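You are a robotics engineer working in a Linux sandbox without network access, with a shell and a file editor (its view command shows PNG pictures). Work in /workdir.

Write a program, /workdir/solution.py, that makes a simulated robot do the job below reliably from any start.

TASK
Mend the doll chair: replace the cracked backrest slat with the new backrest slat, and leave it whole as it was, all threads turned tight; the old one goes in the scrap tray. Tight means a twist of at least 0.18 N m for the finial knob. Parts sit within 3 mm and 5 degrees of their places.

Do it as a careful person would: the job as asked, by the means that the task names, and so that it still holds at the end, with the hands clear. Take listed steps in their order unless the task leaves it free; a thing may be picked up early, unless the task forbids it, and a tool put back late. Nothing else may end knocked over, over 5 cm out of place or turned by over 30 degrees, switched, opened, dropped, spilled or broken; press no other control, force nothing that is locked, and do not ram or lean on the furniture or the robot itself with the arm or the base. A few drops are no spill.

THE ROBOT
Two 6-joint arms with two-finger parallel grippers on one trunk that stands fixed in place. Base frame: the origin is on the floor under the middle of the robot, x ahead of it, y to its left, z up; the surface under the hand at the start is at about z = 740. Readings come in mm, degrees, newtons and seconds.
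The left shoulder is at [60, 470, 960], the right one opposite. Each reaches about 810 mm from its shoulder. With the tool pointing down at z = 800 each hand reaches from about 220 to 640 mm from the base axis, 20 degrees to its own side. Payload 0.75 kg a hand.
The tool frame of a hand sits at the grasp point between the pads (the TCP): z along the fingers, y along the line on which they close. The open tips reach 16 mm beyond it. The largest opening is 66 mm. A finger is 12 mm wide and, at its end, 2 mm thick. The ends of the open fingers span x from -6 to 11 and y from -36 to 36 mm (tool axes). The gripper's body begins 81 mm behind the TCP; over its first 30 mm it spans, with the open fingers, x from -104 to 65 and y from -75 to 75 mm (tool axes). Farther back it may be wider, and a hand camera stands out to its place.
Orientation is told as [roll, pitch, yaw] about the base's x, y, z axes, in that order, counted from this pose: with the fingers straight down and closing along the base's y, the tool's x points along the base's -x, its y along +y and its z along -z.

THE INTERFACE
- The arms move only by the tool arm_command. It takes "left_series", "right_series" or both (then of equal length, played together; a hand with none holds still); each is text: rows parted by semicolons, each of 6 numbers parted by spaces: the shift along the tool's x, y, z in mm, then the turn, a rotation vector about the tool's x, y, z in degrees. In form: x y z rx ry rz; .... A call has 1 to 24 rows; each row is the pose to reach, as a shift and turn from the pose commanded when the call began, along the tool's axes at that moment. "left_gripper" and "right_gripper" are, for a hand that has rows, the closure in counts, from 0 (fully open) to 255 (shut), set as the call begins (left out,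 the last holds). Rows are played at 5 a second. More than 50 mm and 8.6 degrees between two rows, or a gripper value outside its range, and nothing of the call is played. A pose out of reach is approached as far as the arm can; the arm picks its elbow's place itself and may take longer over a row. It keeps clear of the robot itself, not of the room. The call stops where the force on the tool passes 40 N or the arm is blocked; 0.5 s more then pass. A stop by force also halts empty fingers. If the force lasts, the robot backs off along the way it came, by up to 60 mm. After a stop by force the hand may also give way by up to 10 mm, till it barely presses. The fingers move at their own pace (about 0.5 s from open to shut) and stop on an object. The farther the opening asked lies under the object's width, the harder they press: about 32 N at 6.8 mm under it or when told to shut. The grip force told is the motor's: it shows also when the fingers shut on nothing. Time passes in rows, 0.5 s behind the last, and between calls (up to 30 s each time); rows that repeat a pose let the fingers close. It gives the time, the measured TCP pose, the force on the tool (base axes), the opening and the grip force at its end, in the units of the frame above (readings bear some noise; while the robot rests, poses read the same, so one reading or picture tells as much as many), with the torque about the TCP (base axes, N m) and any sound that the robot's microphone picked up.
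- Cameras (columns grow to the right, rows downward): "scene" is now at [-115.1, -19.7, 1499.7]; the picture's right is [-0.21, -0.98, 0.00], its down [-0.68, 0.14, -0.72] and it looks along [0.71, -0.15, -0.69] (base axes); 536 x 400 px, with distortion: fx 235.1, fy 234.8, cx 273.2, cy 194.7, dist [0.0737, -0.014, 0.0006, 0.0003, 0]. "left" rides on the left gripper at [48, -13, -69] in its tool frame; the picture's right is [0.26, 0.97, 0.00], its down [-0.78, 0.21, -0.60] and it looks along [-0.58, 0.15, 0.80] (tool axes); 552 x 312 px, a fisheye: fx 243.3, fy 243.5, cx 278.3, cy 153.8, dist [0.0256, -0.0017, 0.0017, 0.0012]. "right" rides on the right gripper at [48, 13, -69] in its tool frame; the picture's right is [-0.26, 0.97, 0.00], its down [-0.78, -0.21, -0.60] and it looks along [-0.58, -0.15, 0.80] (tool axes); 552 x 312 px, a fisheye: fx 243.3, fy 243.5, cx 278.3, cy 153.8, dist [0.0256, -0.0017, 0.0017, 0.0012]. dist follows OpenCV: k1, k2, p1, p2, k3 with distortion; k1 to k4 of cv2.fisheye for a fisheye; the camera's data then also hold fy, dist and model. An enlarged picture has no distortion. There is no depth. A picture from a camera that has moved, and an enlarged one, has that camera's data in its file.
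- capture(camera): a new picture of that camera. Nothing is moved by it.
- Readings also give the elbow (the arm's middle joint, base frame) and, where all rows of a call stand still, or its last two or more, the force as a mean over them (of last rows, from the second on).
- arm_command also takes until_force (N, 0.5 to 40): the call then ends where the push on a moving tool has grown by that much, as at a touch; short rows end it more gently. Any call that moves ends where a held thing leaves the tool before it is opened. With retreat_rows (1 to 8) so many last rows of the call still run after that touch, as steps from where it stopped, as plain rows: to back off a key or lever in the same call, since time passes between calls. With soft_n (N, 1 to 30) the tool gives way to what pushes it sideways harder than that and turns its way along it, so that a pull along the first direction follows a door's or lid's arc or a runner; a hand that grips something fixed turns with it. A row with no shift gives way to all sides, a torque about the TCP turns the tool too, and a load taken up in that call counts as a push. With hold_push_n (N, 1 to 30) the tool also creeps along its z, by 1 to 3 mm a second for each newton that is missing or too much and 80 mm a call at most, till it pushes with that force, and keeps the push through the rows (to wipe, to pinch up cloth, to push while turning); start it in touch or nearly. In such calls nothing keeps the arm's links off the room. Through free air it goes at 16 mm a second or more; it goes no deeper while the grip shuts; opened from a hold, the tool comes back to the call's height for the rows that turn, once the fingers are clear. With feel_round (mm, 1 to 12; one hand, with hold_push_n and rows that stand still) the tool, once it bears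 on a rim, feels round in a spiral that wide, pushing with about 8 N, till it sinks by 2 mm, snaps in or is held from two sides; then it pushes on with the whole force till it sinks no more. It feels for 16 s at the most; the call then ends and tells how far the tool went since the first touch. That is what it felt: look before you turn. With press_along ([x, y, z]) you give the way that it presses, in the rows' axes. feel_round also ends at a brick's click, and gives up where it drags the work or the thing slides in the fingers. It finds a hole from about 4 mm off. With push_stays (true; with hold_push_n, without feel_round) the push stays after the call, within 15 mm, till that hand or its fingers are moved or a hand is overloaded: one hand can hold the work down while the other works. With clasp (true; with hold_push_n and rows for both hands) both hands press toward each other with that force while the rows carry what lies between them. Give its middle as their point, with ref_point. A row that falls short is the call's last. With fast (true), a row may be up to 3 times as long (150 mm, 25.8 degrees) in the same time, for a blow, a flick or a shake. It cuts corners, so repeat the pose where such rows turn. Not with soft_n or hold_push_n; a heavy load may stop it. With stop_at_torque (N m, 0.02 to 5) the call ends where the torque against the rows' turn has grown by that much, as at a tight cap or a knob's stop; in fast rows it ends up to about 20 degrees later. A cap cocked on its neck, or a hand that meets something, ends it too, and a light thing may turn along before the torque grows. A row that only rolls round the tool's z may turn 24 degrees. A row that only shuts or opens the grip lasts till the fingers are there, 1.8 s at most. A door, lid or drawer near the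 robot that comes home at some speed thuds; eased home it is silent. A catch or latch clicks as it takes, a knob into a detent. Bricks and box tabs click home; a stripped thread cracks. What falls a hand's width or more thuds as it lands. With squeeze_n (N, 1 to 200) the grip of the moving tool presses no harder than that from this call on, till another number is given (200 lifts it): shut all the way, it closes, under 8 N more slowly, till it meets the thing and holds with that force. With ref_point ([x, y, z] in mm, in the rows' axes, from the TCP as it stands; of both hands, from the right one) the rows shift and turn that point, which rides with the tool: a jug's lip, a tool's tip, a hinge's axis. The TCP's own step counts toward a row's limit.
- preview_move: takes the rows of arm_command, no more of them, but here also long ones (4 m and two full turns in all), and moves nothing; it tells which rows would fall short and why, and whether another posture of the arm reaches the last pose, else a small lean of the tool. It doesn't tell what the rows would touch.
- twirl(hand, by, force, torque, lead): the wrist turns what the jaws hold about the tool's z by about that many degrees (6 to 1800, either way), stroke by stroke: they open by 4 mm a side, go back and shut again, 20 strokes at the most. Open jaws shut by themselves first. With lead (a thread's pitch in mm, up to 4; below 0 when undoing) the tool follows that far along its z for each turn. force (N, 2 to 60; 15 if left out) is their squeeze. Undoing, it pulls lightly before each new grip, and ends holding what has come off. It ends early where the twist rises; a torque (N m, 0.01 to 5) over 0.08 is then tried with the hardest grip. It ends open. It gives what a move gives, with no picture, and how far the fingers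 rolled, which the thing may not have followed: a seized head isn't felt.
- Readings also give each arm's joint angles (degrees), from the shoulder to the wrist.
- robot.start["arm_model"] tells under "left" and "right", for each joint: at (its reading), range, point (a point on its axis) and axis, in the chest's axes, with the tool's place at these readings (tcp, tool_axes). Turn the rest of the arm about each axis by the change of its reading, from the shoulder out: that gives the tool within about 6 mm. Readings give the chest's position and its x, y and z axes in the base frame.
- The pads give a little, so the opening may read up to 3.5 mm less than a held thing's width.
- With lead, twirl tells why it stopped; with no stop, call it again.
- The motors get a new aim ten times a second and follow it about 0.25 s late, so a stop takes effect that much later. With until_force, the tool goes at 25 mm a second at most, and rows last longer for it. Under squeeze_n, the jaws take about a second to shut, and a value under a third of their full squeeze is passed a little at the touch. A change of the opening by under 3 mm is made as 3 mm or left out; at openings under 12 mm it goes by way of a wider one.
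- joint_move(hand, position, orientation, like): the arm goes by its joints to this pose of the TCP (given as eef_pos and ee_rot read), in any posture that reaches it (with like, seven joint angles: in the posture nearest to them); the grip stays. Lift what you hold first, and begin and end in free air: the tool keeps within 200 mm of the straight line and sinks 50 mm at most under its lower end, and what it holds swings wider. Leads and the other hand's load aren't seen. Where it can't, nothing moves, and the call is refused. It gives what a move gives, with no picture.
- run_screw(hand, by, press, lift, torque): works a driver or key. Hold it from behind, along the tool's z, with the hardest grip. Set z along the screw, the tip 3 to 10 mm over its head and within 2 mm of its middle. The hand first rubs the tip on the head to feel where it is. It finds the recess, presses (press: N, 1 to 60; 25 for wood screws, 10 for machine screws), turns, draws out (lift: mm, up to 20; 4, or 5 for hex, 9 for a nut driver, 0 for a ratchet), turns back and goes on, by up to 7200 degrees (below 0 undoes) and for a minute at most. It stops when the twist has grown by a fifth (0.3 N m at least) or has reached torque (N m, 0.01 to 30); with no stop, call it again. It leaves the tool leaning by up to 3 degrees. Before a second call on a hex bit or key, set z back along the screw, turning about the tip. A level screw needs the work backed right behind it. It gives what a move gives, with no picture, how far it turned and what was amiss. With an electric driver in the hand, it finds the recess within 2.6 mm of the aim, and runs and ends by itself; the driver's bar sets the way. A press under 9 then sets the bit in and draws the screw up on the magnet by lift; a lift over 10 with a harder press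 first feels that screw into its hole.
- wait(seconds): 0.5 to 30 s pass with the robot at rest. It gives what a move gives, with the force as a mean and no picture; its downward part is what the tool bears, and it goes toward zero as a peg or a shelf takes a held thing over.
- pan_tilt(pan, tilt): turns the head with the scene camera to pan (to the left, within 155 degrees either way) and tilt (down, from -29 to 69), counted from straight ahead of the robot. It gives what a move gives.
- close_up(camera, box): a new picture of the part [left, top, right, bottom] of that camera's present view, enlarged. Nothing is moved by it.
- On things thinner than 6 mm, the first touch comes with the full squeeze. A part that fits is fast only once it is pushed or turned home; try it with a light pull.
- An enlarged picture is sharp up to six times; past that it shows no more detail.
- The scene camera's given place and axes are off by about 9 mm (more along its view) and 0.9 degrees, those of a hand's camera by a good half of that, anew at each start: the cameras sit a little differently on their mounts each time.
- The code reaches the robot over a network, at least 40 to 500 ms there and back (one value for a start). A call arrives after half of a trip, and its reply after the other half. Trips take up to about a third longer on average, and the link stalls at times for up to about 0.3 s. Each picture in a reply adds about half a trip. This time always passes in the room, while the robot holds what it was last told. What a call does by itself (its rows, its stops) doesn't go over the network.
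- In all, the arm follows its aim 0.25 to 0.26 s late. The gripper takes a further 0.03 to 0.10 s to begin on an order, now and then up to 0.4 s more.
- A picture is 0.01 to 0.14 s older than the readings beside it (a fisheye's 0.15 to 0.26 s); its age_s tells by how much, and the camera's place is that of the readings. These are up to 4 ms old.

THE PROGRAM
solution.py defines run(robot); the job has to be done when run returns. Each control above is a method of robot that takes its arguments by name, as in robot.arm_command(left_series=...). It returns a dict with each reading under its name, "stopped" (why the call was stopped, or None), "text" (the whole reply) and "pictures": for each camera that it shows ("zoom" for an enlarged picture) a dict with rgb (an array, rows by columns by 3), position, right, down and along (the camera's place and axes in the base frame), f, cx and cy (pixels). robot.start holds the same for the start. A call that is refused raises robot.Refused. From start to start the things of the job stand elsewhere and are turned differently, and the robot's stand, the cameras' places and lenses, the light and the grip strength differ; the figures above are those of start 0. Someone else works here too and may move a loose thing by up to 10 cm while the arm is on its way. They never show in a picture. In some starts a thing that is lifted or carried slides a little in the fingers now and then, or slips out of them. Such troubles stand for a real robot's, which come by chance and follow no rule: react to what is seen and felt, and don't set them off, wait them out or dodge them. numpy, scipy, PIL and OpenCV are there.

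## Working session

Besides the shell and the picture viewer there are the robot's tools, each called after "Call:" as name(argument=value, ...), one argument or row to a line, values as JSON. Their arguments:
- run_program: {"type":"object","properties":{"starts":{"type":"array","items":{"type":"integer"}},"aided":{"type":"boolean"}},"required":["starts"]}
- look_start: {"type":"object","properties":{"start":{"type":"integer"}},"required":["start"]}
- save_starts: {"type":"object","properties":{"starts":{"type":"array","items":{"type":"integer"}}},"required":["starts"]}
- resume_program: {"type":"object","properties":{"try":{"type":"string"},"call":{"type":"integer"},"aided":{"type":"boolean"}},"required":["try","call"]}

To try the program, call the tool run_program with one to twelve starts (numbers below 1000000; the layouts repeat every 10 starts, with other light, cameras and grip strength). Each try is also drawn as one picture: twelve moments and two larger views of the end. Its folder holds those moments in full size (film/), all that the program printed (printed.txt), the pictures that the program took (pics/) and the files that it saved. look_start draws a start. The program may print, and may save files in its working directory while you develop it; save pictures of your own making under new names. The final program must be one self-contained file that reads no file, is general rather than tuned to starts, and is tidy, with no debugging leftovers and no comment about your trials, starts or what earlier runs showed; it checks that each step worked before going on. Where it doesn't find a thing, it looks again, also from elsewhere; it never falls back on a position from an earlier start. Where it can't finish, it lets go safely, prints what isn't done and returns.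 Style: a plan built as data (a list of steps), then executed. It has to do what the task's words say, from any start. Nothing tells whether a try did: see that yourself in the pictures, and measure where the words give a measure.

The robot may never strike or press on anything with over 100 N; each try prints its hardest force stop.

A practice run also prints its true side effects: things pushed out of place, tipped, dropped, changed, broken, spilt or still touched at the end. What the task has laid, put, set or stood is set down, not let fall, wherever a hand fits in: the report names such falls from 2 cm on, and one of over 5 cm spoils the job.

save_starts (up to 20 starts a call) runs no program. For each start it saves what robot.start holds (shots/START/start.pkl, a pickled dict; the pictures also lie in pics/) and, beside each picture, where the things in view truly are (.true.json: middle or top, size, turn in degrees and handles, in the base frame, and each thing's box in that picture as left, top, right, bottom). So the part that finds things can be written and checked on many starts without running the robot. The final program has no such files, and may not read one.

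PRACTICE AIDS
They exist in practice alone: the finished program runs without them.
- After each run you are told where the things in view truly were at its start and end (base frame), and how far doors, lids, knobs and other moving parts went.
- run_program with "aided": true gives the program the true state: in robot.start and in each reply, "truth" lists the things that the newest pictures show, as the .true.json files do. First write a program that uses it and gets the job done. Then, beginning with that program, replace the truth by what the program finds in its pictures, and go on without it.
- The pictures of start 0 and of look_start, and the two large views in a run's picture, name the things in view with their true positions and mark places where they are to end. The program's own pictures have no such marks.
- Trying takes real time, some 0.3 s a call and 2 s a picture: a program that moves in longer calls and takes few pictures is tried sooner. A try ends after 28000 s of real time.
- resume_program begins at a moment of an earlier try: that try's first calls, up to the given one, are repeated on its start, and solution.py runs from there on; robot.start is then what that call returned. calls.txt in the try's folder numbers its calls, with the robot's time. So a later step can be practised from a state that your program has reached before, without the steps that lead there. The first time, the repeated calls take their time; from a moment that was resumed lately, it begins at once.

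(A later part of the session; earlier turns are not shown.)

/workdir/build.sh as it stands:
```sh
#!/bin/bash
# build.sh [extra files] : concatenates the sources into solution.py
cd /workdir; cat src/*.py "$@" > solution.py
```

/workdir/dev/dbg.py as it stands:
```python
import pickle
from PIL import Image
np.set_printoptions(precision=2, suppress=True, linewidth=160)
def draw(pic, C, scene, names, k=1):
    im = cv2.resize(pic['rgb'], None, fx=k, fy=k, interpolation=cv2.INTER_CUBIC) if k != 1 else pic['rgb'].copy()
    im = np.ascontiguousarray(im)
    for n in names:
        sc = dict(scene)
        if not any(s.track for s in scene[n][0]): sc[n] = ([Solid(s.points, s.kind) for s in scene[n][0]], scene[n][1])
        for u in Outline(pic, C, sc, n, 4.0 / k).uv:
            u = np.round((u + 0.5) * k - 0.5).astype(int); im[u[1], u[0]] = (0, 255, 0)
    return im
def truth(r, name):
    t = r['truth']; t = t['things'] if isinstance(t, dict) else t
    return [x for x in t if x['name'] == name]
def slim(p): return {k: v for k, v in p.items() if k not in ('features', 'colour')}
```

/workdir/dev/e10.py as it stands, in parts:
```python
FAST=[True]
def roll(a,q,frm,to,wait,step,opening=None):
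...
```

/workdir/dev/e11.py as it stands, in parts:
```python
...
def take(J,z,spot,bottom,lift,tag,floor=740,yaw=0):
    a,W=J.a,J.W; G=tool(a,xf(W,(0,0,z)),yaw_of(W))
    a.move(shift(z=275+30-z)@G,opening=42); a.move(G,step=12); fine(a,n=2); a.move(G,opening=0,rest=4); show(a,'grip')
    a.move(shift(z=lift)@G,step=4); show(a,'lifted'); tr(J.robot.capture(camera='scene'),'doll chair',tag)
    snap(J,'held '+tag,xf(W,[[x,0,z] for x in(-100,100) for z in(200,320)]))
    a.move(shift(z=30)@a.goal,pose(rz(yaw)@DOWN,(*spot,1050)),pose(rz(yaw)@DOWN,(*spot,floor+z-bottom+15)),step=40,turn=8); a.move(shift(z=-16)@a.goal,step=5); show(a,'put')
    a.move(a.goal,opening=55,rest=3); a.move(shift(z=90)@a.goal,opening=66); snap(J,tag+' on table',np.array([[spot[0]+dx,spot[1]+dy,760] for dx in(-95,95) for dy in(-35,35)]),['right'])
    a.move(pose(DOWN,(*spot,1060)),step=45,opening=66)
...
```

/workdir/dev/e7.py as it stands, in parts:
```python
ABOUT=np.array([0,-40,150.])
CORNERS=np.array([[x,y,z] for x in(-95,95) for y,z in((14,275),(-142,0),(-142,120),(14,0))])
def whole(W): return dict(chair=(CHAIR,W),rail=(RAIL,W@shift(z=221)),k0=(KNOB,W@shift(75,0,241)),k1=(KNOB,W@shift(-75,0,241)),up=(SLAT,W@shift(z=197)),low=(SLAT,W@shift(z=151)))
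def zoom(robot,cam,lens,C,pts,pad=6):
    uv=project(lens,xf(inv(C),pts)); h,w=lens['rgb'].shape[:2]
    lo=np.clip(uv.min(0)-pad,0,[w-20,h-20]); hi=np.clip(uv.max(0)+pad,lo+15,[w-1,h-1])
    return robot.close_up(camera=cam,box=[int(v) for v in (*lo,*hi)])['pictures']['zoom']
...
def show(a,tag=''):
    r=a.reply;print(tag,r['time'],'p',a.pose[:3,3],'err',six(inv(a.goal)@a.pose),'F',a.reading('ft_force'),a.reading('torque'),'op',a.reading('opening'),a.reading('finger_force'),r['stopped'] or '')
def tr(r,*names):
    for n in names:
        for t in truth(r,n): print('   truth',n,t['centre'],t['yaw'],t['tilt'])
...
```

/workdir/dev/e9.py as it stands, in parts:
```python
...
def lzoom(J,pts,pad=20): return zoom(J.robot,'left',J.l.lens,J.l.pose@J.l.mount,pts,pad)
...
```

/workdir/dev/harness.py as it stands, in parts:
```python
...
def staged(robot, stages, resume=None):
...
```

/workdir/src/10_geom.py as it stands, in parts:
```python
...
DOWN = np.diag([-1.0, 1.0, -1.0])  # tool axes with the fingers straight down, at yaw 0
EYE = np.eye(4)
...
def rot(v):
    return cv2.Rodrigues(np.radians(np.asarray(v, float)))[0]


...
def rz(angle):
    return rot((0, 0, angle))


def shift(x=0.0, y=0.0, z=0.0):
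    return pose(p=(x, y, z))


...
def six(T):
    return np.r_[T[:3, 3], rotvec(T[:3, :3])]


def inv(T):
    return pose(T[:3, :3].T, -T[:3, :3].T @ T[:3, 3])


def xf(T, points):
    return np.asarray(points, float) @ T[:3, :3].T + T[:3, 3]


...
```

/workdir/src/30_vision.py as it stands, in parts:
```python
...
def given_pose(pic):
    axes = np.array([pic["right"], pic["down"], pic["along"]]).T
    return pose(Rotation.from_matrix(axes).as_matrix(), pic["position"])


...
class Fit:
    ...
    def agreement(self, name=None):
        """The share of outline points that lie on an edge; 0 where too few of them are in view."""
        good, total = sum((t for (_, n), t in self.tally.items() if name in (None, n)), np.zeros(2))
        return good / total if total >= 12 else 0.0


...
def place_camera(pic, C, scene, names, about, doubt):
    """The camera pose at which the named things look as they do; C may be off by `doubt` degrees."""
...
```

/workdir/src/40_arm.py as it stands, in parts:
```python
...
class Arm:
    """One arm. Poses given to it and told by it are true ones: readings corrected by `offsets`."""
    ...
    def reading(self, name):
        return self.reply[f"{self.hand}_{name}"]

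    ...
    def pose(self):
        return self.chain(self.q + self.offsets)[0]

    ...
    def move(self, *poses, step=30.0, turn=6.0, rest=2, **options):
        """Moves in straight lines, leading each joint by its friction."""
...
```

Call:
run_program(
  starts=[6,0],
  aided=true,
)

```text
start 6: the program ran to its end; ended at 116 s after 48 calls; force stops 0; side effects: none; picture: runs/019_start6/film.png
truly, at the start (base frame, mm): doll chair middle [360.0, -76.0, 864.0], turned -98.0 degrees; backrest slat middle [297.0, -308.0, 763.0], turned -70.0 degrees; backrest slat middle [423.0, -85.0, 937.0], turned -98.0 degrees; crest rail middle [423.0, -85.0, 977.0], turned -98.0 degrees; finial knob middle [434.0, -11.0, 998.0], turned -98.0 degrees; finial knob middle [413.0, -159.0, 998.0], turned -98.0 degrees; cracked backrest slat middle [423.0, -85.0, 891.0], turned -98.0 degrees; doll scrap top [481.0, -325.0, 744.0], turned -71.0 degrees; long spacer middle [346.0, 444.0, 750.0], turned 1.0 degrees; scrap tray middle [481.0, -325.0, 755.0], turned -71.0 degrees; long spacer middle [348.0, 373.0, 750.0], turned -180.0 degrees; short spacer middle [322.0, 302.0, 750.0], turned 0.0 degrees; long spacer middle [482.0, 443.0, 750.0], turned 179.0 degrees
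truly, at the end (base frame, mm): doll chair middle [360.0, -76.0, 864.0], turned -98.0 degrees; backrest slat middle [297.0, -308.0, 763.0], turned -70.0 degrees; backrest slat middle [423.0, -85.0, 937.0], turned -98.0 degrees; crest rail middle [423.0, -85.0, 977.0], turned -98.0 degrees; finial knob middle [434.0, -11.0, 998.0], turned -98.0 degrees; finial knob middle [413.0, -159.0, 998.0], turned -98.0 degrees; cracked backrest slat middle [423.0, -85.0, 891.0], turned -98.0 degrees; doll scrap top [481.0, -325.0, 744.0], turned -71.0 degrees; scrap tray middle [481.0, -325.0, 755.0], turned -71.0 degrees; long spacer middle [346.0, 444.0, 750.0], turned 1.0 degrees; long spacer middle [348.0, 373.0, 750.0], turned -180.0 degrees; short spacer middle [322.0, 302.0, 750.0], turned 0.0 degrees; long spacer middle [482.0, 443.0, 750.0], turned 179.0 degrees
runup big mean [-0.02 -0.48 -0.41 -0.48 -0.04 -0.13  1.34 -1.26  5.9 ] 
    std [0.1  0.15 0.24 0.11 0.12 0.11 0.8  0.65 0.35]
slow mean [-0.17 -0.36 -0.59 -0.48 -0.01 -0.12  2.57 -1.73  5.91] 
    std [0.05 0.11 0.16 0.07 0.15 0.11 0.28 0.39 0.59]
three mean [-0.22  0.01 -0.67 -0.33  0.03 -0.18  3.11 -1.11  3.36] 
    std [0.13 0.09 0.32 0.08 0.23 0.14 0.57 0.71 1.25]
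[[-0.37 -0.06 -0.56 -0.28  0.02 -0.32  3.5  -2.1   3.4 ]
 [-0.06 -0.11 -0.35 -0.51 -0.19 -0.06  2.5  -0.8   2.7 ]
 [-0.02 -0.09 -0.42 -0.3  -0.24  0.02  2.1   0.2   2.9 ]
 [-0.19  0.08 -1.2  -0.3   0.38 -0.15  3.1  -0.7   5.6 ]
 [-0.22  0.09 -0.67 -0.35  0.06 -0.08  3.2  -1.1   2.8 ]
 [-0.35  0.13 -1.1  -0.28  0.35 -0.4   3.8  -1.6   4.6 ]
 [-0.34  0.06 -0.37 -0.27 -0.15 -0.29  3.6  -1.7   1.5 ]]
dither mean [ 0.17  0.39 -0.25 -0.32  0.19  0.12  0.4   0.64 -1.77] 
    std [0.08 0.11 0.17 0.09 0.18 0.1  0.76 0.61 1.15]
dither1 mean [ 0.18  0.41 -0.47 -0.41  0.13  0.12  1.17  1.04 -0.8 ] 
    std [0.13 0.19 0.13 0.07 0.09 0.13 0.93 0.79 1.88]
still mean [ 0.26  0.27 -0.43 -0.44  0.07  0.18  0.67  1.33  0.12] 
    std [0.   0.02 0.03 0.   0.01 0.   0.05 0.05 0.04]
[[ 0.27  0.29 -0.48 -0.44  0.1   0.19  0.7   1.4   0.2 ]
 [ 0.27  0.28 -0.45 -0.44  0.08  0.19  0.7   1.4   0.1 ]
 [ 0.26  0.27 -0.43 -0.44  0.07  0.18  0.7   1.3   0.1 ]
 [ 0.26  0.27 -0.43 -0.44  0.07  0.18  0.7   1.3   0.1 ]
 [ 0.27  0.25 -0.4  -0.44  0.06  0.19  0.6   1.3   0.1 ]
 [ 0.27  0.25 -0.4  -0.44  0.06  0.19  0.6   1.3   0.1 ]]
shoulder mean [ 0.24  0.88 -0.35 -0.36  0.08  0.17  1.32  2.05 -5.2 ] 
    std [0.02 0.51 0.06 0.07 0.12 0.01 0.61 0.68 3.89]
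[[  0.26   0.23  -0.35  -0.46  -0.11   0.18   1.     1.5   -0.  ]
 [  0.23   0.43  -0.25  -0.4    0.15   0.16   0.4    1.    -2.1 ]
 [  0.26   0.71  -0.39  -0.38   0.15   0.19   0.9    1.8   -3.6 ]
 [  0.26   0.94  -0.3   -0.36  -0.03   0.19   1.5    2.4   -5.9 ]
 [  0.23   1.21  -0.38  -0.33   0.05   0.17   1.9    2.6   -7.7 ]
 [  0.21   1.77  -0.43  -0.25   0.25   0.15   2.2    3.   -11.9 ]]

start 0: the program ran to its end; ended at 124 s after 48 calls; force stops 0; side effects: none; picture: runs/019_start0/film.png
truly, at the start (base frame, mm): doll chair middle [397.0, -81.0, 864.0], turned -111.0 degrees; backrest slat middle [297.0, -301.0, 763.0], turned -79.0 degrees; backrest slat middle [457.0, -104.0, 937.0], turned -111.0 degrees; crest rail middle [457.0, -104.0, 977.0], turned -111.0 degrees; finial knob middle [483.0, -33.0, 998.0], turned -111.0 degrees; finial knob middle [430.0, -174.0, 998.0], turned -111.0 degrees; cracked backrest slat middle [457.0, -104.0, 891.0], turned -111.0 degrees; doll scrap top [522.0, -321.0, 744.0], turned -97.0 degrees
truly, at the end (base frame, mm): doll chair middle [397.0, -81.0, 864.0], turned -111.0 degrees; backrest slat middle [297.0, -301.0, 763.0], turned -79.0 degrees; backrest slat middle [457.0, -104.0, 937.0], turned -111.0 degrees; crest rail middle [457.0, -104.0, 977.0], turned -111.0 degrees; finial knob middle [483.0, -33.0, 998.0], turned -111.0 degrees; finial knob middle [430.0, -174.0, 998.0], turned -111.0 degrees; cracked backrest slat middle [457.0, -104.0, 891.0], turned -111.0 degrees; doll scrap top [522.0, -321.0, 744.0], turned -97.0 degrees; scrap tray middle [522.0, -321.0, 755.0], turned -97.0 degrees
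runup big mean [-0.33 -0.49 -0.43  0.04  0.03 -0.34  1.6  -1.91  6.11] 
    std [0.1  0.13 0.27 0.04 0.22 0.1  0.64 0.51 1.32]
slow mean [-0.33 -0.45 -0.53 -0.01 -0.02 -0.16  2.1  -1.66  6.26] 
    std [0.04 0.14 0.24 0.06 0.17 0.08 0.29 0.43 0.7 ]
three mean [-0.29 -0.31 -0.28  0.12 -0.05 -0.23  1.47 -1.27  3.89] 
    std [0.06 0.04 0.19 0.05 0.18 0.12 0.51 0.43 0.84]
[[-0.32 -0.38 -0.11  0.13 -0.3  -0.4   1.8  -1.2   3.6 ]
 [-0.28 -0.32 -0.42  0.07  0.02 -0.18  1.6  -1.3   4.7 ]
 [-0.27 -0.3  -0.02  0.08 -0.25 -0.16  1.5  -1.2   2.5 ]
 [-0.31 -0.34 -0.32  0.1   0.22 -0.19  0.9  -2.    4.3 ]
 [-0.25 -0.3  -0.1   0.08 -0.18 -0.03  1.3  -1.1   2.9 ]
 [-0.21 -0.24 -0.48  0.22  0.13 -0.27  0.8  -0.5   4.4 ]
 [-0.41 -0.28 -0.5   0.13 -0.02 -0.39  2.4  -1.6   4.8 ]]
dither mean [-0.02  0.24 -0.28  0.1   0.14  0.02  0.43  0.6  -0.47] 
    std [0.06 0.15 0.16 0.05 0.09 0.09 0.78 0.36 1.29]
dither1 mean [-0.03  0.25 -0.17  0.1  -0.03  0.03  0.71  0.73 -1.14] 
    std [0.09 0.24 0.2  0.05 0.14 0.16 0.35 0.9  2.01]
still mean [-0.17 -0.06 -0.28  0.11  0.04  0.05  0.97 -0.4   1.88] 
    std [0.   0.01 0.03 0.   0.02 0.   0.05 0.   0.07]
[[-0.17 -0.05 -0.32  0.11  0.07  0.05  1.   -0.4   2.  ]
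 [-0.17 -0.05 -0.29  0.11  0.04  0.05  1.   -0.4   1.9 ]
 [-0.17 -0.05 -0.29  0.11  0.04  0.05  1.   -0.4   1.9 ]
 [-0.17 -0.05 -0.29  0.11  0.04  0.05  1.   -0.4   1.9 ]
 [-0.16 -0.07 -0.24  0.11  0.01  0.06  0.9  -0.4   1.8 ]
 [-0.16 -0.07 -0.24  0.11  0.01  0.06  0.9  -0.4   1.8 ]]
shoulder mean [-0.15  0.67 -0.19  0.16  0.09  0.07  1.55  0.48 -4.35] 
    std [0.02 0.54 0.05 0.07 0.09 0.02 0.78 0.59 4.05]
[[ -0.15  -0.08  -0.15   0.25  -0.08   0.09   0.6    0.1    1.4 ]
 [ -0.17   0.13  -0.16   0.22   0.08   0.07   0.7   -0.2   -0.2 ]
 [ -0.19   0.56  -0.12   0.21   0.11   0.05   1.3    0.1   -3.8 ]
 [ -0.14   0.89  -0.24   0.1    0.2    0.07   1.8    0.5   -5.8 ]
 [ -0.15   1.06  -0.23   0.11   0.16   0.07   2.1    0.8   -7.2 ]
 [ -0.12   1.49  -0.27   0.08   0.11   0.09   2.8    1.6  -10.5 ]]
```

```bash
cd /workdir && cat > dev/e13.py <<'E'
def tight(J):
    a,l,W=J.a,J.l,J.W; FAST[0]=False
    p=lzoom(J,xf(W,CORNERS),25); C,fit=place_camera(p,inv(W)@l.pose@l.mount,whole(EYE),['chair','rail'],ABOUT,12)
    fix=W@C@inv(l.pose@l.mount); print('left',fit.agreement(),six(inv(l.pose)@fix@l.pose))
    P=inv(fix)@W@pose(rz(90)@rot((0,-40,0))@rz(180)@DOWN,(0,-112,106+13))
    print(inv(W)@fix@P)
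    l.move(shift(z=110)@P,shift(z=15)@P,opening=0,step=30); show(l,'over')
    d=[float(v) for v in -l.commanded[2,:3]]
    l.take(J.robot.arm_command(left_series='0 0 0 0 0 0;'*11+'0 0 0 0 0 0',hold_push_n=12,push_stays=True,press_along=d)); show(l,'press'); print(l.reply['text'].split('head pan')[1][22:])
    J.robot.capture(camera='scene')
    a.move(shift(z=7)@a.goal,opening=40); show(a)
    roll(a,None,0,0,4,24,opening=0); base=a.q[5]; c=0
    def st(d):
        nonlocal c
        c+=d; roll(a,None,0,d,0,24); print(c,round(a.q[5]-base,1),a.reading('torque')[2],a.reading('opening'),a.reply['text'].split('head pan')[1][22:].strip(),end=' | ')
    for d in [-1.5]*6+[-3]*4+[-30]: st(d)
    tr(J.robot.capture(camera='scene'),'crest rail','finial knob')
    for d in [10,10]+[3]*24:
        st(d)
    print(); tr(J.robot.capture(camera='scene'),'crest rail','finial knob'); show(l)
def run(robot): staged(robot,[tight],('013_start6','knob'))
E
./build.sh dev/dbg.py dev/harness.py dev/e7.py dev/e9.py dev/e10.py dev/e13.py
```

```text
(no output)
```

Call:
resume_program(
  try="013_start6",
  call=34,
  aided=true,
)

```text
start 6: the program ran to its end; ended at 104 s after 45 calls; force stops 0; side effects: doll frame is still touched; doll finial1 is still touched; picture: runs/020_start6/film.png
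truly, at the start (base frame, mm): doll chair middle [360.0, -76.0, 864.0], turned -98.0 degrees; backrest slat middle [297.0, -308.0, 763.0], turned -70.0 degrees; backrest slat middle [423.0, -85.0, 937.0], turned -98.0 degrees; crest rail middle [423.0, -85.0, 977.0], turned -98.0 degrees; finial knob middle [434.0, -11.0, 998.0], turned -98.0 degrees; finial knob middle [413.0, -159.0, 998.0], turned -98.0 degrees; cracked backrest slat middle [423.0, -85.0, 891.0], turned -98.0 degrees; doll scrap top [481.0, -325.0, 744.0], turned -71.0 degrees; long spacer middle [346.0, 444.0, 750.0], turned 1.0 degrees; scrap tray middle [481.0, -325.0, 755.0], turned -71.0 degrees; long spacer middle [348.0, 373.0, 750.0], turned -180.0 degrees; short spacer middle [322.0, 302.0, 750.0], turned 0.0 degrees; long spacer middle [482.0, 443.0, 750.0], turned 179.0 degrees
truly, at the end (base frame, mm): doll chair middle [417.0, -105.0, 864.0], turned 164.0 degrees; backrest slat middle [297.0, -308.0, 763.0], turned -70.0 degrees; backrest slat middle [400.0, -166.0, 937.0], turned 164.0 degrees; crest rail middle [399.0, -166.0, 977.0], turned 164.0 degrees; finial knob middle [471.0, -188.0, 998.0], turned 164.0 degrees; finial knob middle [327.0, -145.0, 998.0], turned 147.0 degrees; cracked backrest slat middle [399.0, -166.0, 891.0], turned 164.0 degrees; doll scrap top [481.0, -325.0, 744.0], turned -71.0 degrees; scrap tray middle [481.0, -325.0, 755.0], turned -71.0 degrees; short spacer middle [414.0, 301.0, 750.0], turned 2.0 degrees; short spacer middle [506.0, 302.0, 750.0], turned -1.0 degrees; short spacer middle [322.0, 302.0, 750.0], turned 0.0 degrees; short spacer middle [596.0, 301.0, 750.0], turned -2.0 degrees; long spacer middle [484.0, 372.0, 750.0],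 turned -1.0 degrees; leaflet middle [757.0, -355.0, 873.0], turned -88.0 degrees; long spacer middle [348.0, 373.0, 750.0], turned -180.0 degrees
left 0.9221311475409836 [ 0.61 18.31  3.53  1.56 -1.48 -0.51]
[[   0.      1.     -0.      0.  ]
 [   0.77   -0.      0.64 -112.  ]
 [   0.64    0.     -0.77  119.  ]
 [   0.      0.      0.      1.  ]]
over 61.3 p [433.1 -43.1 871.9] err [-6.81 -0.23  2.9  -0.14 -0.83  0.04] F [1.1, -1.4, 1.4] [0.06, 0.04, -0.03] op 0.0 25.2 
press 64.5 p [436.4 -46.7 858.9] err [-13.49  -4.31  14.37   0.86   0.79   0.69] F [-3.0, 5.0, 12.9] [0.02, 0.08, -0.04] op 0.0 25.8 

 66.2 p [ 315.82 -131.55 1006.68] err [-0.17 -1.54  1.36  0.23  0.37 -0.01] F [-0.2, -0.8, -0.4] [0.01, 0.01, 0.0] op 39.9 0.1 
-1.5 -0.9 -0.2 26.6  | -3.0 -2.5 -0.16 26.6  | -4.5 -3.6 -0.22 26.6  | -6.0 -5.3 -0.16 26.6  | -7.5 -6.7 -0.16 26.6  | -9.0 -8.3 -0.15 26.6  | -12.0 -11.4 -0.09 26.6  | -15.0 -14.5 -0.1 26.6  | -18.0 -17.6 -0.07 26.6  | -21.0 -20.6 -0.11 26.6  | -51.0 -50.1 -0.08 26.6  |    truth crest rail [399.0, -166.0, 977.0] 164.0 0
   truth finial knob [471.0, -187.0, 998.0] 164.0 0
   truth finial knob [327.0, -145.0, 998.0] -146.0 0
-41.0 -41.3 0.06 26.6  | -31.0 -31.5 0.04 26.6  | -28.0 -28.4 0.04 26.6  | -25.0 -25.4 0.02 26.6  | -22.0 -22.4 0.07 26.6  | -19.0 -19.1 0.08 26.6  | -16.0 -16.1 0.06 26.6  | -13.0 -13.3 0.1 26.6  | -10.0 -10.5 0.18 26.6  | -7.0 -7.3 0.18 26.6  | -4.0 -4.5 0.17 26.6  | -1.0 -1.4 0.22 26.6  | 2.0 1.7 0.21 26.6  | 5.0 4.4 0.25 26.6  | 8.0 7.6 0.29 26.6  | 11.0 10.2 0.29 26.6  | 14.0 13.4 0.35 26.6  | 17.0 16.1 0.4 26.6  | 20.0 19.3 0.39 26.6  | 23.0 22.1 0.33 26.2  | 26.0 25.6 0.27 26.2  | 29.0 28.6 0.27 25.8  | 32.0 31.7 0.16 25.5  | 35.0 34.8 0.08 25.1  | 38.0 37.7 0.24 24.7  | 41.0 40.1 0.43 24.7  | 
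   truth crest rail [399.0, -166.0, 977.0] 164.0 0
   truth finial knob [471.0, -188.0, 998.0] 164.0 0
   truth finial knob [327.0, -145.0, 998.0] 147.0 0
 64.5 p [436.4 -46.7 858.9] err [-13.49  -4.31  14.37   0.86   0.79   0.69] F [-3.0, 5.0, 12.9] [0.02, 0.08, -0.04] op 0.0 25.8 
== after tight call 79
```

```bash
cd /workdir && cat > dev/e14.py <<'E'
def run(robot):
    a=Arm(robot,'right'); l=Arm(robot,'left')
    l.move(pose(DOWN,(300,360,1130)),step=45,turn=8,rest=0)
    a.move(pose(DOWN,(370,-490,1080)),step=45,turn=8,rest=0)
    robot.pan_tilt(pan=-20,tilt=50)
    r=robot.capture(camera='scene'); sl=r['pictures']['scene']
    pts=np.array([[x,y,740] for x in(220,700) for y in(-660,150)]+[[560,100,1020],[560,-200,1020]])
    p=zoom(robot,'scene',sl,given_pose(sl),pts,0)
    t=r['truth']; t=t['things'] if isinstance(t,dict) else t
    pickle.dump((sl,p,t),open('area.pkl','wb'))
E
./build.sh dev/dbg.py dev/e7.py dev/e14.py
```

```text
(no output)
```

Call:
run_program(
  starts=[10,11,12,13,18,19],
  aided=true,
)

```text
start 10: the program ran to its end; ended at 5 s after 5 calls; force stops 0; side effects: none; picture: runs/021_start10/film.png
truly, at the start (base frame, mm): doll chair middle [397.0, -81.0, 864.0], turned -111.0 degrees; backrest slat middle [297.0, -301.0, 763.0], turned -79.0 degrees; backrest slat middle [457.0, -103.0, 937.0], turned -111.0 degrees; crest rail middle [457.0, -103.0, 977.0], turned -111.0 degrees; finial knob middle [483.0, -33.0, 998.0], turned -111.0 degrees; finial knob middle [430.0, -174.0, 998.0], turned -111.0 degrees; cracked backrest slat middle [457.0, -103.0, 891.0], turned -111.0 degrees; doll scrap top [522.0, -321.0, 744.0], turned -97.0 degrees; long spacer middle [346.0, 444.0, 750.0], turned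 1.0 degrees; long spacer middle [348.0, 373.0, 750.0], turned -180.0 degrees; short spacer middle [322.0, 302.0, 750.0], turned 0.0 degrees; long spacer middle [482.0, 443.0, 750.0], turned 179.0 degrees
truly, at the end (base frame, mm): doll chair middle [397.0, -81.0, 864.0], turned -111.0 degrees; backrest slat middle [297.0, -301.0, 763.0], turned -79.0 degrees; backrest slat middle [457.0, -103.0, 937.0], turned -111.0 degrees; crest rail middle [457.0, -103.0, 977.0], turned -111.0 degrees; finial knob middle [483.0, -33.0, 998.0], turned -111.0 degrees; finial knob middle [430.0, -174.0, 998.0], turned -111.0 degrees; cracked backrest slat middle [457.0, -103.0, 891.0], turned -111.0 degrees; doll scrap top [522.0, -321.0, 744.0], turned -97.0 degrees; long spacer middle [348.0, 373.0, 750.0], turned -180.0 degrees; short spacer middle [322.0, 302.0, 750.0], turned 0.0 degrees; long spacer middle [346.0, 444.0, 750.0], turned 1.0 degrees; short spacer middle [414.0, 301.0, 750.0], turned 2.0 degrees; scrap tray middle [522.0, -321.0, 755.0], turned -97.0 degrees; long spacer middle [484.0, 372.0, 750.0], turned -1.0 degrees; long spacer middle [482.0, 443.0, 750.0], turned 179.0 degrees; short spacer middle [506.0, 302.0, 750.0], turned -1.0 degrees

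start 11: the program ran to its end; ended at 5 s after 5 calls; force stops 0; side effects: none; picture: runs/021_start11/film.png
truly, at the start (base frame, mm): doll chair middle [382.0, -89.0, 864.0], turned -58.0 degrees; backrest slat middle [338.0, -323.0, 763.0], turned -64.0 degrees; backrest slat middle [437.0, -56.0, 937.0], turned -58.0 degrees; crest rail middle [437.0, -56.0, 977.0], turned -58.0 degrees; finial knob middle [397.0, 8.0, 998.0], turned -58.0 degrees; finial knob middle [476.0, -120.0, 998.0], turned -58.0 degrees; cracked backrest slat middle [437.0, -56.0, 891.0], turned -58.0 degrees; doll scrap top [503.0, -326.0, 744.0], turned -82.0 degrees
truly, at the end (base frame, mm): doll chair middle [382.0, -89.0, 864.0], turned -58.0 degrees; backrest slat middle [338.0, -323.0, 763.0], turned -64.0 degrees; backrest slat middle [437.0, -56.0, 937.0], turned -58.0 degrees; crest rail middle [437.0, -56.0, 977.0], turned -58.0 degrees; finial knob middle [397.0, 8.0, 998.0], turned -58.0 degrees; finial knob middle [476.0, -120.0, 998.0], turned -58.0 degrees; cracked backrest slat middle [437.0, -56.0, 891.0], turned -58.0 degrees; doll scrap top [503.0, -326.0, 744.0], turned -82.0 degrees; long spacer middle [348.0, 373.0, 750.0], turned -180.0 degrees; short spacer middle [322.0, 302.0, 750.0], turned 0.0 degrees; scrap tray middle [503.0, -326.0, 755.0], turned -82.0 degrees; long spacer middle [346.0, 444.0, 750.0], turned 1.0 degrees; short spacer middle [414.0, 301.0, 750.0], turned 2.0 degrees; long spacer middle [484.0, 372.0, 750.0], turned -1.0 degrees; long spacer middle [482.0, 443.0, 750.0], turned 179.0 degrees; short spacer middle [506.0, 302.0, 750.0], turned -1.0 degrees

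start 12: the program ran to its end; ended at 7 s after 5 calls; force stops 0; side effects: none; picture: runs/021_start12/film.png
truly, at the start (base frame, mm): doll chair middle [387.0, -103.0, 864.0], turned -80.0 degrees; backrest slat middle [318.0, -327.0, 763.0], turned -103.0 degrees; backrest slat middle [450.0, -92.0, 937.0], turned -80.0 degrees; crest rail middle [450.0, -92.0, 977.0], turned -80.0 degrees; finial knob middle [437.0, -18.0, 998.0], turned -80.0 degrees; finial knob middle [463.0, -166.0, 998.0], turned -80.0 degrees; cracked backrest slat middle [450.0, -92.0, 891.0], turned -80.0 degrees; doll scrap top [478.0, -355.0, 744.0], turned -55.0 degrees; scrap tray middle [478.0, -355.0, 755.0], turned -55.0 degrees
truly, at the end (base frame, mm): doll chair middle [387.0, -103.0, 864.0], turned -80.0 degrees; backrest slat middle [318.0, -327.0, 763.0], turned -103.0 degrees; backrest slat middle [450.0, -92.0, 937.0], turned -80.0 degrees; crest rail middle [450.0, -92.0, 977.0], turned -80.0 degrees; finial knob middle [437.0, -18.0, 998.0], turned -80.0 degrees; finial knob middle [463.0, -166.0, 998.0], turned -80.0 degrees; cracked backrest slat middle [450.0, -92.0, 891.0], turned -80.0 degrees; doll scrap top [478.0, -355.0, 744.0], turned -55.0 degrees; scrap tray middle [478.0, -355.0, 755.0], turned -55.0 degrees; long spacer middle [348.0, 373.0, 750.0], turned -180.0 degrees; short spacer middle [322.0, 302.0, 750.0], turned 0.0 degrees; long spacer middle [346.0, 444.0, 750.0], turned 1.0 degrees; short spacer middle [414.0, 301.0, 750.0], turned 2.0 degrees; long spacer middle [484.0, 372.0, 750.0], turned -1.0 degrees; long spacer middle [482.0, 443.0, 750.0], turned 179.0 degrees; short spacer middle [506.0, 302.0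, 750.0], turned -1.0 degrees

start 13: the program ran to its end; ended at 5 s after 5 calls; force stops 0; side effects: none; picture: runs/021_start13/film.png
truly, at the start (base frame, mm): doll chair middle [361.0, -61.0, 864.0], turned -87.0 degrees; backrest slat middle [361.0, -267.0, 763.0], turned -56.0 degrees; backrest slat middle [425.0, -58.0, 937.0], turned -87.0 degrees; crest rail middle [425.0, -58.0, 977.0], turned -87.0 degrees; finial knob middle [421.0, 16.0, 998.0], turned -87.0 degrees; finial knob middle [428.0, -133.0, 998.0], turned -87.0 degrees; cracked backrest slat middle [425.0, -58.0, 891.0], turned -87.0 degrees; doll scrap top [537.0, -359.0, 744.0], turned -124.0 degrees; long spacer middle [346.0, 444.0, 750.0], turned 1.0 degrees; long spacer middle [348.0, 373.0, 750.0], turned -180.0 degrees; short spacer middle [322.0, 302.0, 750.0], turned 0.0 degrees; long spacer middle [482.0, 443.0, 750.0], turned 179.0 degrees
truly, at the end (base frame, mm): doll chair middle [361.0, -61.0, 864.0], turned -87.0 degrees; backrest slat middle [361.0, -267.0, 763.0], turned -56.0 degrees; backrest slat middle [425.0, -58.0, 937.0], turned -87.0 degrees; crest rail middle [425.0, -58.0, 977.0], turned -87.0 degrees; finial knob middle [421.0, 16.0, 998.0], turned -87.0 degrees; finial knob middle [428.0, -133.0, 998.0], turned -87.0 degrees; cracked backrest slat middle [425.0, -58.0, 891.0], turned -87.0 degrees; doll scrap top [537.0, -359.0, 744.0], turned -124.0 degrees; long spacer middle [348.0, 373.0, 750.0], turned -180.0 degrees; short spacer middle [322.0, 302.0, 750.0], turned 0.0 degrees; long spacer middle [346.0, 444.0, 750.0], turned 1.0 degrees; scrap tray middle [537.0, -359.0, 755.0], turned -124.0 degrees; short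 spacer middle [414.0, 301.0, 750.0], turned 2.0 degrees; long spacer middle [484.0, 372.0, 750.0], turned -1.0 degrees; long spacer middle [482.0, 443.0, 750.0], turned 179.0 degrees; short spacer middle [506.0, 302.0, 750.0], turned -1.0 degrees

start 18: the program ran to its end; ended at 5 s after 5 calls; force stops 0; side effects: none; picture: runs/021_start18/film.png
truly, at the start (base frame, mm): doll chair middle [412.0, -93.0, 864.0], turned -107.0 degrees; backrest slat middle [309.0, -315.0, 763.0], turned -96.0 degrees; backrest slat middle [474.0, -112.0, 937.0], turned -107.0 degrees; crest rail middle [474.0, -112.0, 977.0], turned -107.0 degrees; finial knob middle [495.0, -40.0, 998.0], turned -107.0 degrees; finial knob middle [452.0, -183.0, 998.0], turned -107.0 degrees; cracked backrest slat middle [474.0, -112.0, 891.0], turned -107.0 degrees; doll scrap top [477.0, -303.0, 744.0], turned -98.0 degrees; long spacer middle [346.0, 444.0, 750.0], turned 1.0 degrees; long spacer middle [348.0, 373.0, 750.0], turned -180.0 degrees; short spacer middle [322.0, 302.0, 750.0], turned 0.0 degrees; scrap tray middle [477.0, -303.0, 755.0], turned -98.0 degrees; long spacer middle [482.0, 443.0, 750.0], turned 179.0 degrees
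truly, at the end (base frame, mm): doll chair middle [412.0, -93.0, 864.0], turned -107.0 degrees; backrest slat middle [309.0, -315.0, 763.0], turned -96.0 degrees; backrest slat middle [474.0, -112.0, 937.0], turned -107.0 degrees; crest rail middle [474.0, -112.0, 977.0], turned -107.0 degrees; finial knob middle [495.0, -40.0, 998.0], turned -107.0 degrees; finial knob middle [452.0, -183.0, 998.0], turned -107.0 degrees; cracked backrest slat middle [474.0, -112.0, 891.0], turned -107.0 degrees; doll scrap top [477.0, -303.0, 744.0], turned -98.0 degrees; long spacer middle [348.0, 373.0, 750.0], turned -180.0 degrees; short spacer middle [322.0, 302.0, 750.0], turned 0.0 degrees; long spacer middle [346.0, 444.0, 750.0], turned 1.0 degrees; scrap tray middle [477.0, -303.0, 755.0], turned -98.0 degrees; short spacer middle [414.0, 301.0, 750.0], turned 2.0 degrees; long spacer middle [484.0, 372.0, 750.0], turned -1.0 degrees; long spacer middle [482.0, 443.0, 750.0], turned 179.0 degrees; short spacer middle [506.0, 302.0, 750.0], turned -1.0 degrees

start 19: the program ran to its end; ended at 7 s after 5 calls; force stops 0; side effects: none; picture: runs/021_start19/film.png
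truly, at the start (base frame, mm): doll chair middle [365.0, -66.0, 864.0], turned -80.0 degrees; backrest slat middle [305.0, -254.0, 763.0], turned -104.0 degrees; backrest slat middle [428.0, -56.0, 937.0], turned -80.0 degrees; crest rail middle [428.0, -56.0, 977.0], turned -80.0 degrees; finial knob middle [415.0, 18.0, 998.0], turned -80.0 degrees; finial knob middle [440.0, -130.0, 998.0], turned -80.0 degrees; cracked backrest slat middle [428.0, -56.0, 891.0], turned -80.0 degrees; doll scrap top [486.0, -326.0, 744.0], turned -95.0 degrees; long spacer middle [346.0, 444.0, 750.0], turned 1.0 degrees; long spacer middle [348.0, 373.0, 750.0], turned -180.0 degrees; short spacer middle [322.0, 302.0, 750.0], turned 0.0 degrees; long spacer middle [482.0, 443.0, 750.0], turned 179.0 degrees
truly, at the end (base frame, mm): doll chair middle [365.0, -66.0, 864.0], turned -80.0 degrees; backrest slat middle [305.0, -254.0, 763.0], turned -104.0 degrees; backrest slat middle [428.0, -56.0, 937.0], turned -80.0 degrees; crest rail middle [428.0, -56.0, 977.0], turned -80.0 degrees; finial knob middle [415.0, 18.0, 998.0], turned -80.0 degrees; finial knob middle [440.0, -130.0, 998.0], turned -80.0 degrees; cracked backrest slat middle [428.0, -56.0, 891.0], turned -80.0 degrees; doll scrap top [486.0, -326.0, 744.0], turned -95.0 degrees; long spacer middle [348.0, 373.0, 750.0], turned -180.0 degrees; short spacer middle [322.0, 302.0, 750.0], turned 0.0 degrees; scrap tray middle [486.0, -326.0, 755.0], turned -95.0 degrees; long spacer middle [346.0, 444.0, 750.0], turned 1.0 degrees; short spacer middle [414.0, 301.0, 750.0], turned 2.0 degrees; long spacer middle [484.0, 372.0, 750.0], turned -1.0 degrees; long spacer middle [482.0, 443.0, 750.0], turned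 179.0 degrees; short spacer middle [506.0, 302.0, 750.0], turned -1.0 degrees
```

```bash
cd /workdir && ls && ls src dev runs && cat build.sh && cat src/10_geom.py src/20_models.py
```

```text
build.sh
dev
pics
runs
sheet.py
shots
solution.py
src
start0
dev:
Cs.pkl
Cs2.pkl
a1.py
a10.py
a11.py
a2.py
a3.py
a4.py
a5.py
a6.py
a7.py
a8.py
a9.py
b1.py
b2.py
b3.py
b4.py
b5.py
ba.py
base.py
cad.py
cal.pkl
calib.pkl
dbg.py
e1.py
e10.py
e11.py
e12.py
e13.py
e14.py
e2.py
e3.py
e4.py
e5.py
e6.py
e7.py
e8.py
e9.py
harness.py
load.py
plot.py
state_undo.pkl
vis.py

runs:
002_start0
003_start0
004_start0
005_start0
006_start0
006_start1
006_start2
006_start3
006_start4
006_start5
007_start0
007_start3
007_start5
008_start0
008_start5
009_start0
010_start0
010_start5
011_start6
012_start6
013_start6
014_start6
015_start6
016_start6
017_start6
018_start0
018_start6
019_start0
019_start6
020_start6
021_start10
021_start11
021_start12
021_start13
021_start18
021_start19

src:
10_geom.py
20_models.py
30_vision.py
40_arm.py
#!/bin/bash
# build.sh [extra files] : concatenates the sources into solution.py
cd /workdir; cat src/*.py "$@" > solution.py
import cv2
import numpy as np
from scipy.optimize import least_squares
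from scipy.spatial import ConvexHull
from scipy.spatial.transform import Rotation

TABLE = 740.0
DOWN = np.diag([-1.0, 1.0, -1.0])  # tool axes with the fingers straight down, at yaw 0
EYE = np.eye(4)


# ---------------------------------------------------------------- poses (mm, degrees)

def pose(R=None, p=(0, 0, 0)):
    T = np.eye(4)
    if R is not None:
        T[:3, :3] = R
    T[:3, 3] = p
    return T


def rot(v):
    return cv2.Rodrigues(np.radians(np.asarray(v, float)))[0]


def rotvec(R):
    return Rotation.from_matrix(R).as_rotvec(degrees=True)


def rz(angle):
    return rot((0, 0, angle))


def shift(x=0.0, y=0.0, z=0.0):
    return pose(p=(x, y, z))


def se3(v):
    return pose(rot(v[3:6]), v[:3])


def six(T):
    return np.r_[T[:3, 3], rotvec(T[:3, :3])]


def inv(T):
    return pose(T[:3, :3].T, -T[:3, :3].T @ T[:3, 3])


def xf(T, points):
    return np.asarray(points, float) @ T[:3, :3].T + T[:3, 3]


def unit(v):
    return v / (np.linalg.norm(v, axis=-1, keepdims=True) + 1e-12)


def wrap(angle):
    return (angle + 180.0) % 360.0 - 180.0


def yaw_of(T):
    return float(np.degrees(np.arctan2(T[1, 0], T[0, 0])))


def tilt_of(T):
    return float(np.degrees(np.arccos(np.clip(T[2, 2], -1, 1))))


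def flat(x, y, yaw, z=TABLE):
    return pose(rz(yaw), (x, y, z))


def between(A, B, u):
    turn = rotvec(B[:3, :3] @ A[:3, :3].T)
    return pose(rot(turn * u) @ A[:3, :3], A[:3, 3] + u * (B[:3, 3] - A[:3, 3]))


def gap(A, B):
    """Distance and angle between two poses."""
    d = six(inv(A) @ B)
    return np.linalg.norm(d[:3]), np.linalg.norm(d[3:])


# ---------------------------------------------------------------- shapes of the things

BACKGROUND, BLUE, OAK, PALE, DARK, RED, STEEL = range(7)


class Solid:
    """A convex piece: its face planes, and its edges with the normals of the faces that meet there."""

    def __init__(self, points, kind, bevel=0.0, track=True):
        self.points = np.asarray(points, float)
        self.kind, self.bevel, self.track = kind, bevel, track
        hull = ConvexHull(self.points)
        eq = hull.equations
        self.planes = eq[np.unique(np.round(eq, 4) + 0.0, axis=0, return_index=True)[1]]
        edges = []
        for i, triangle in enumerate(hull.simplices):
            for k, j in enumerate(hull.neighbors[i]):
                if j > i and eq[i, :3] @ eq[j, :3] < 0.9999:
                    a, b = np.delete(triangle, k)
                    edges.append([self.points[a], self.points[b], eq[i, :3], eq[j, :3]])
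        self.edges = np.array(edges)


def box(xs, ys, zs, kind, bevel=0.0, track=True):
    return Solid([(x, y, z) for x in xs for y in ys for z in zs], kind, bevel, track)


def prism(xz, ys, kind, bevel=0.0, track=True):
    return Solid([(x, y, z) for x, z in xz for y in ys], kind, bevel, track)


def lathe(profile, sides, kind, x=0.0, track=True):
    angles = (np.arange(sides) + 0.5) * 2 * np.pi / sides
    return Solid([(x + r * np.cos(a), r * np.sin(a), z) for r, z in profile for a in angles], kind, 0.0, track)


# Chair frame: on the table under the middle of the backrest, x along it, the seat toward -y.
CHAIR = [box((-92, 92), (-142, -14.5), (92, 106), OAK, 2.7),
         box((-61, 61), (-14.5, 14), (92, 106), OAK, track=False),
         box((-64, 64), (-129, -119), (38, 52), BLUE, track=False),
         box((-61, 61), (-5, 5), (38, 52), BLUE, track=False)]
for side in (-1, 1):
    CHAIR += [box((side * 61, side * 89), (-14, 14), (0, 221), BLUE, 0.3),
              box((side * 64, side * 86), (-135, -113), (0, 92), BLUE, 0.3),
              box((side * 70, side * 80), (-113, -14), (38, 52), BLUE, track=False)]
RAIL = [box((-94, 94), (-14, 14), (0, 20), BLUE, 0.3),
        prism([(-50, 20), (-50, 24), (-25, 30), (0, 31.5), (25, 30), (50, 24), (50, 20)], (-7, 7), BLUE, track=False)]
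KNOB = [lathe([(11, 0), (11, 8), (9, 10)], 16, OAK),
        lathe([(10, 10), (14, 15), (14, 26), (10, 32), (4, 34)], 8, OAK)]
SLAT = [box((-68, 68), (-6, 6), (-17, 17), PALE)]
for side in (-1, 1):
    SLAT += [prism([(side * x, s * z) for x, z in ((30, 17), (52, 23), (68, 23)) for s in (-1, 1)], (-6, 6), PALE)]

# Tool frame: the parts of a hand that hide things.
HAND = [box((-28, 28), (-76, 76), (-113, -80), DARK, track=False),
        box((-106, -25), (-26, 26), (-145, -80), DARK, track=False),
        box((-28, 28), (-32, 32), (-235, -110), DARK, track=False),
        box((25, 68), (-28, 28), (-95, -71), DARK, track=False)]


def finger(side, opening, length, track):
    """The end of a finger, back to `length` mm from its tip."""
    u = length / 20.0
    sections = [((-0.93, 9.1), (-0.09, 1.49), 16.93),
                ((-0.93 - 7.42 * u, 9.1 + 3.32 * u), (-0.09 + 2.0 * u, 1.49 + 10.27 * u), 16.93 - length)]
    return Solid([(x, side * (opening / 2 + y), z) for xs, ys, z in sections for x in xs for y in ys], DARK, 0.0, track)


def fingers(opening):
    """Both fingers, as things that hide others."""
    parts = [finger(side, opening, 60.0, False) for side in (-1, 1)]
    return parts + [box((-20, 20), (side * opening / 2, side * (opening / 2 + 34)), (-80, -30), DARK, track=False)
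                    for side in (-1, 1)]
```

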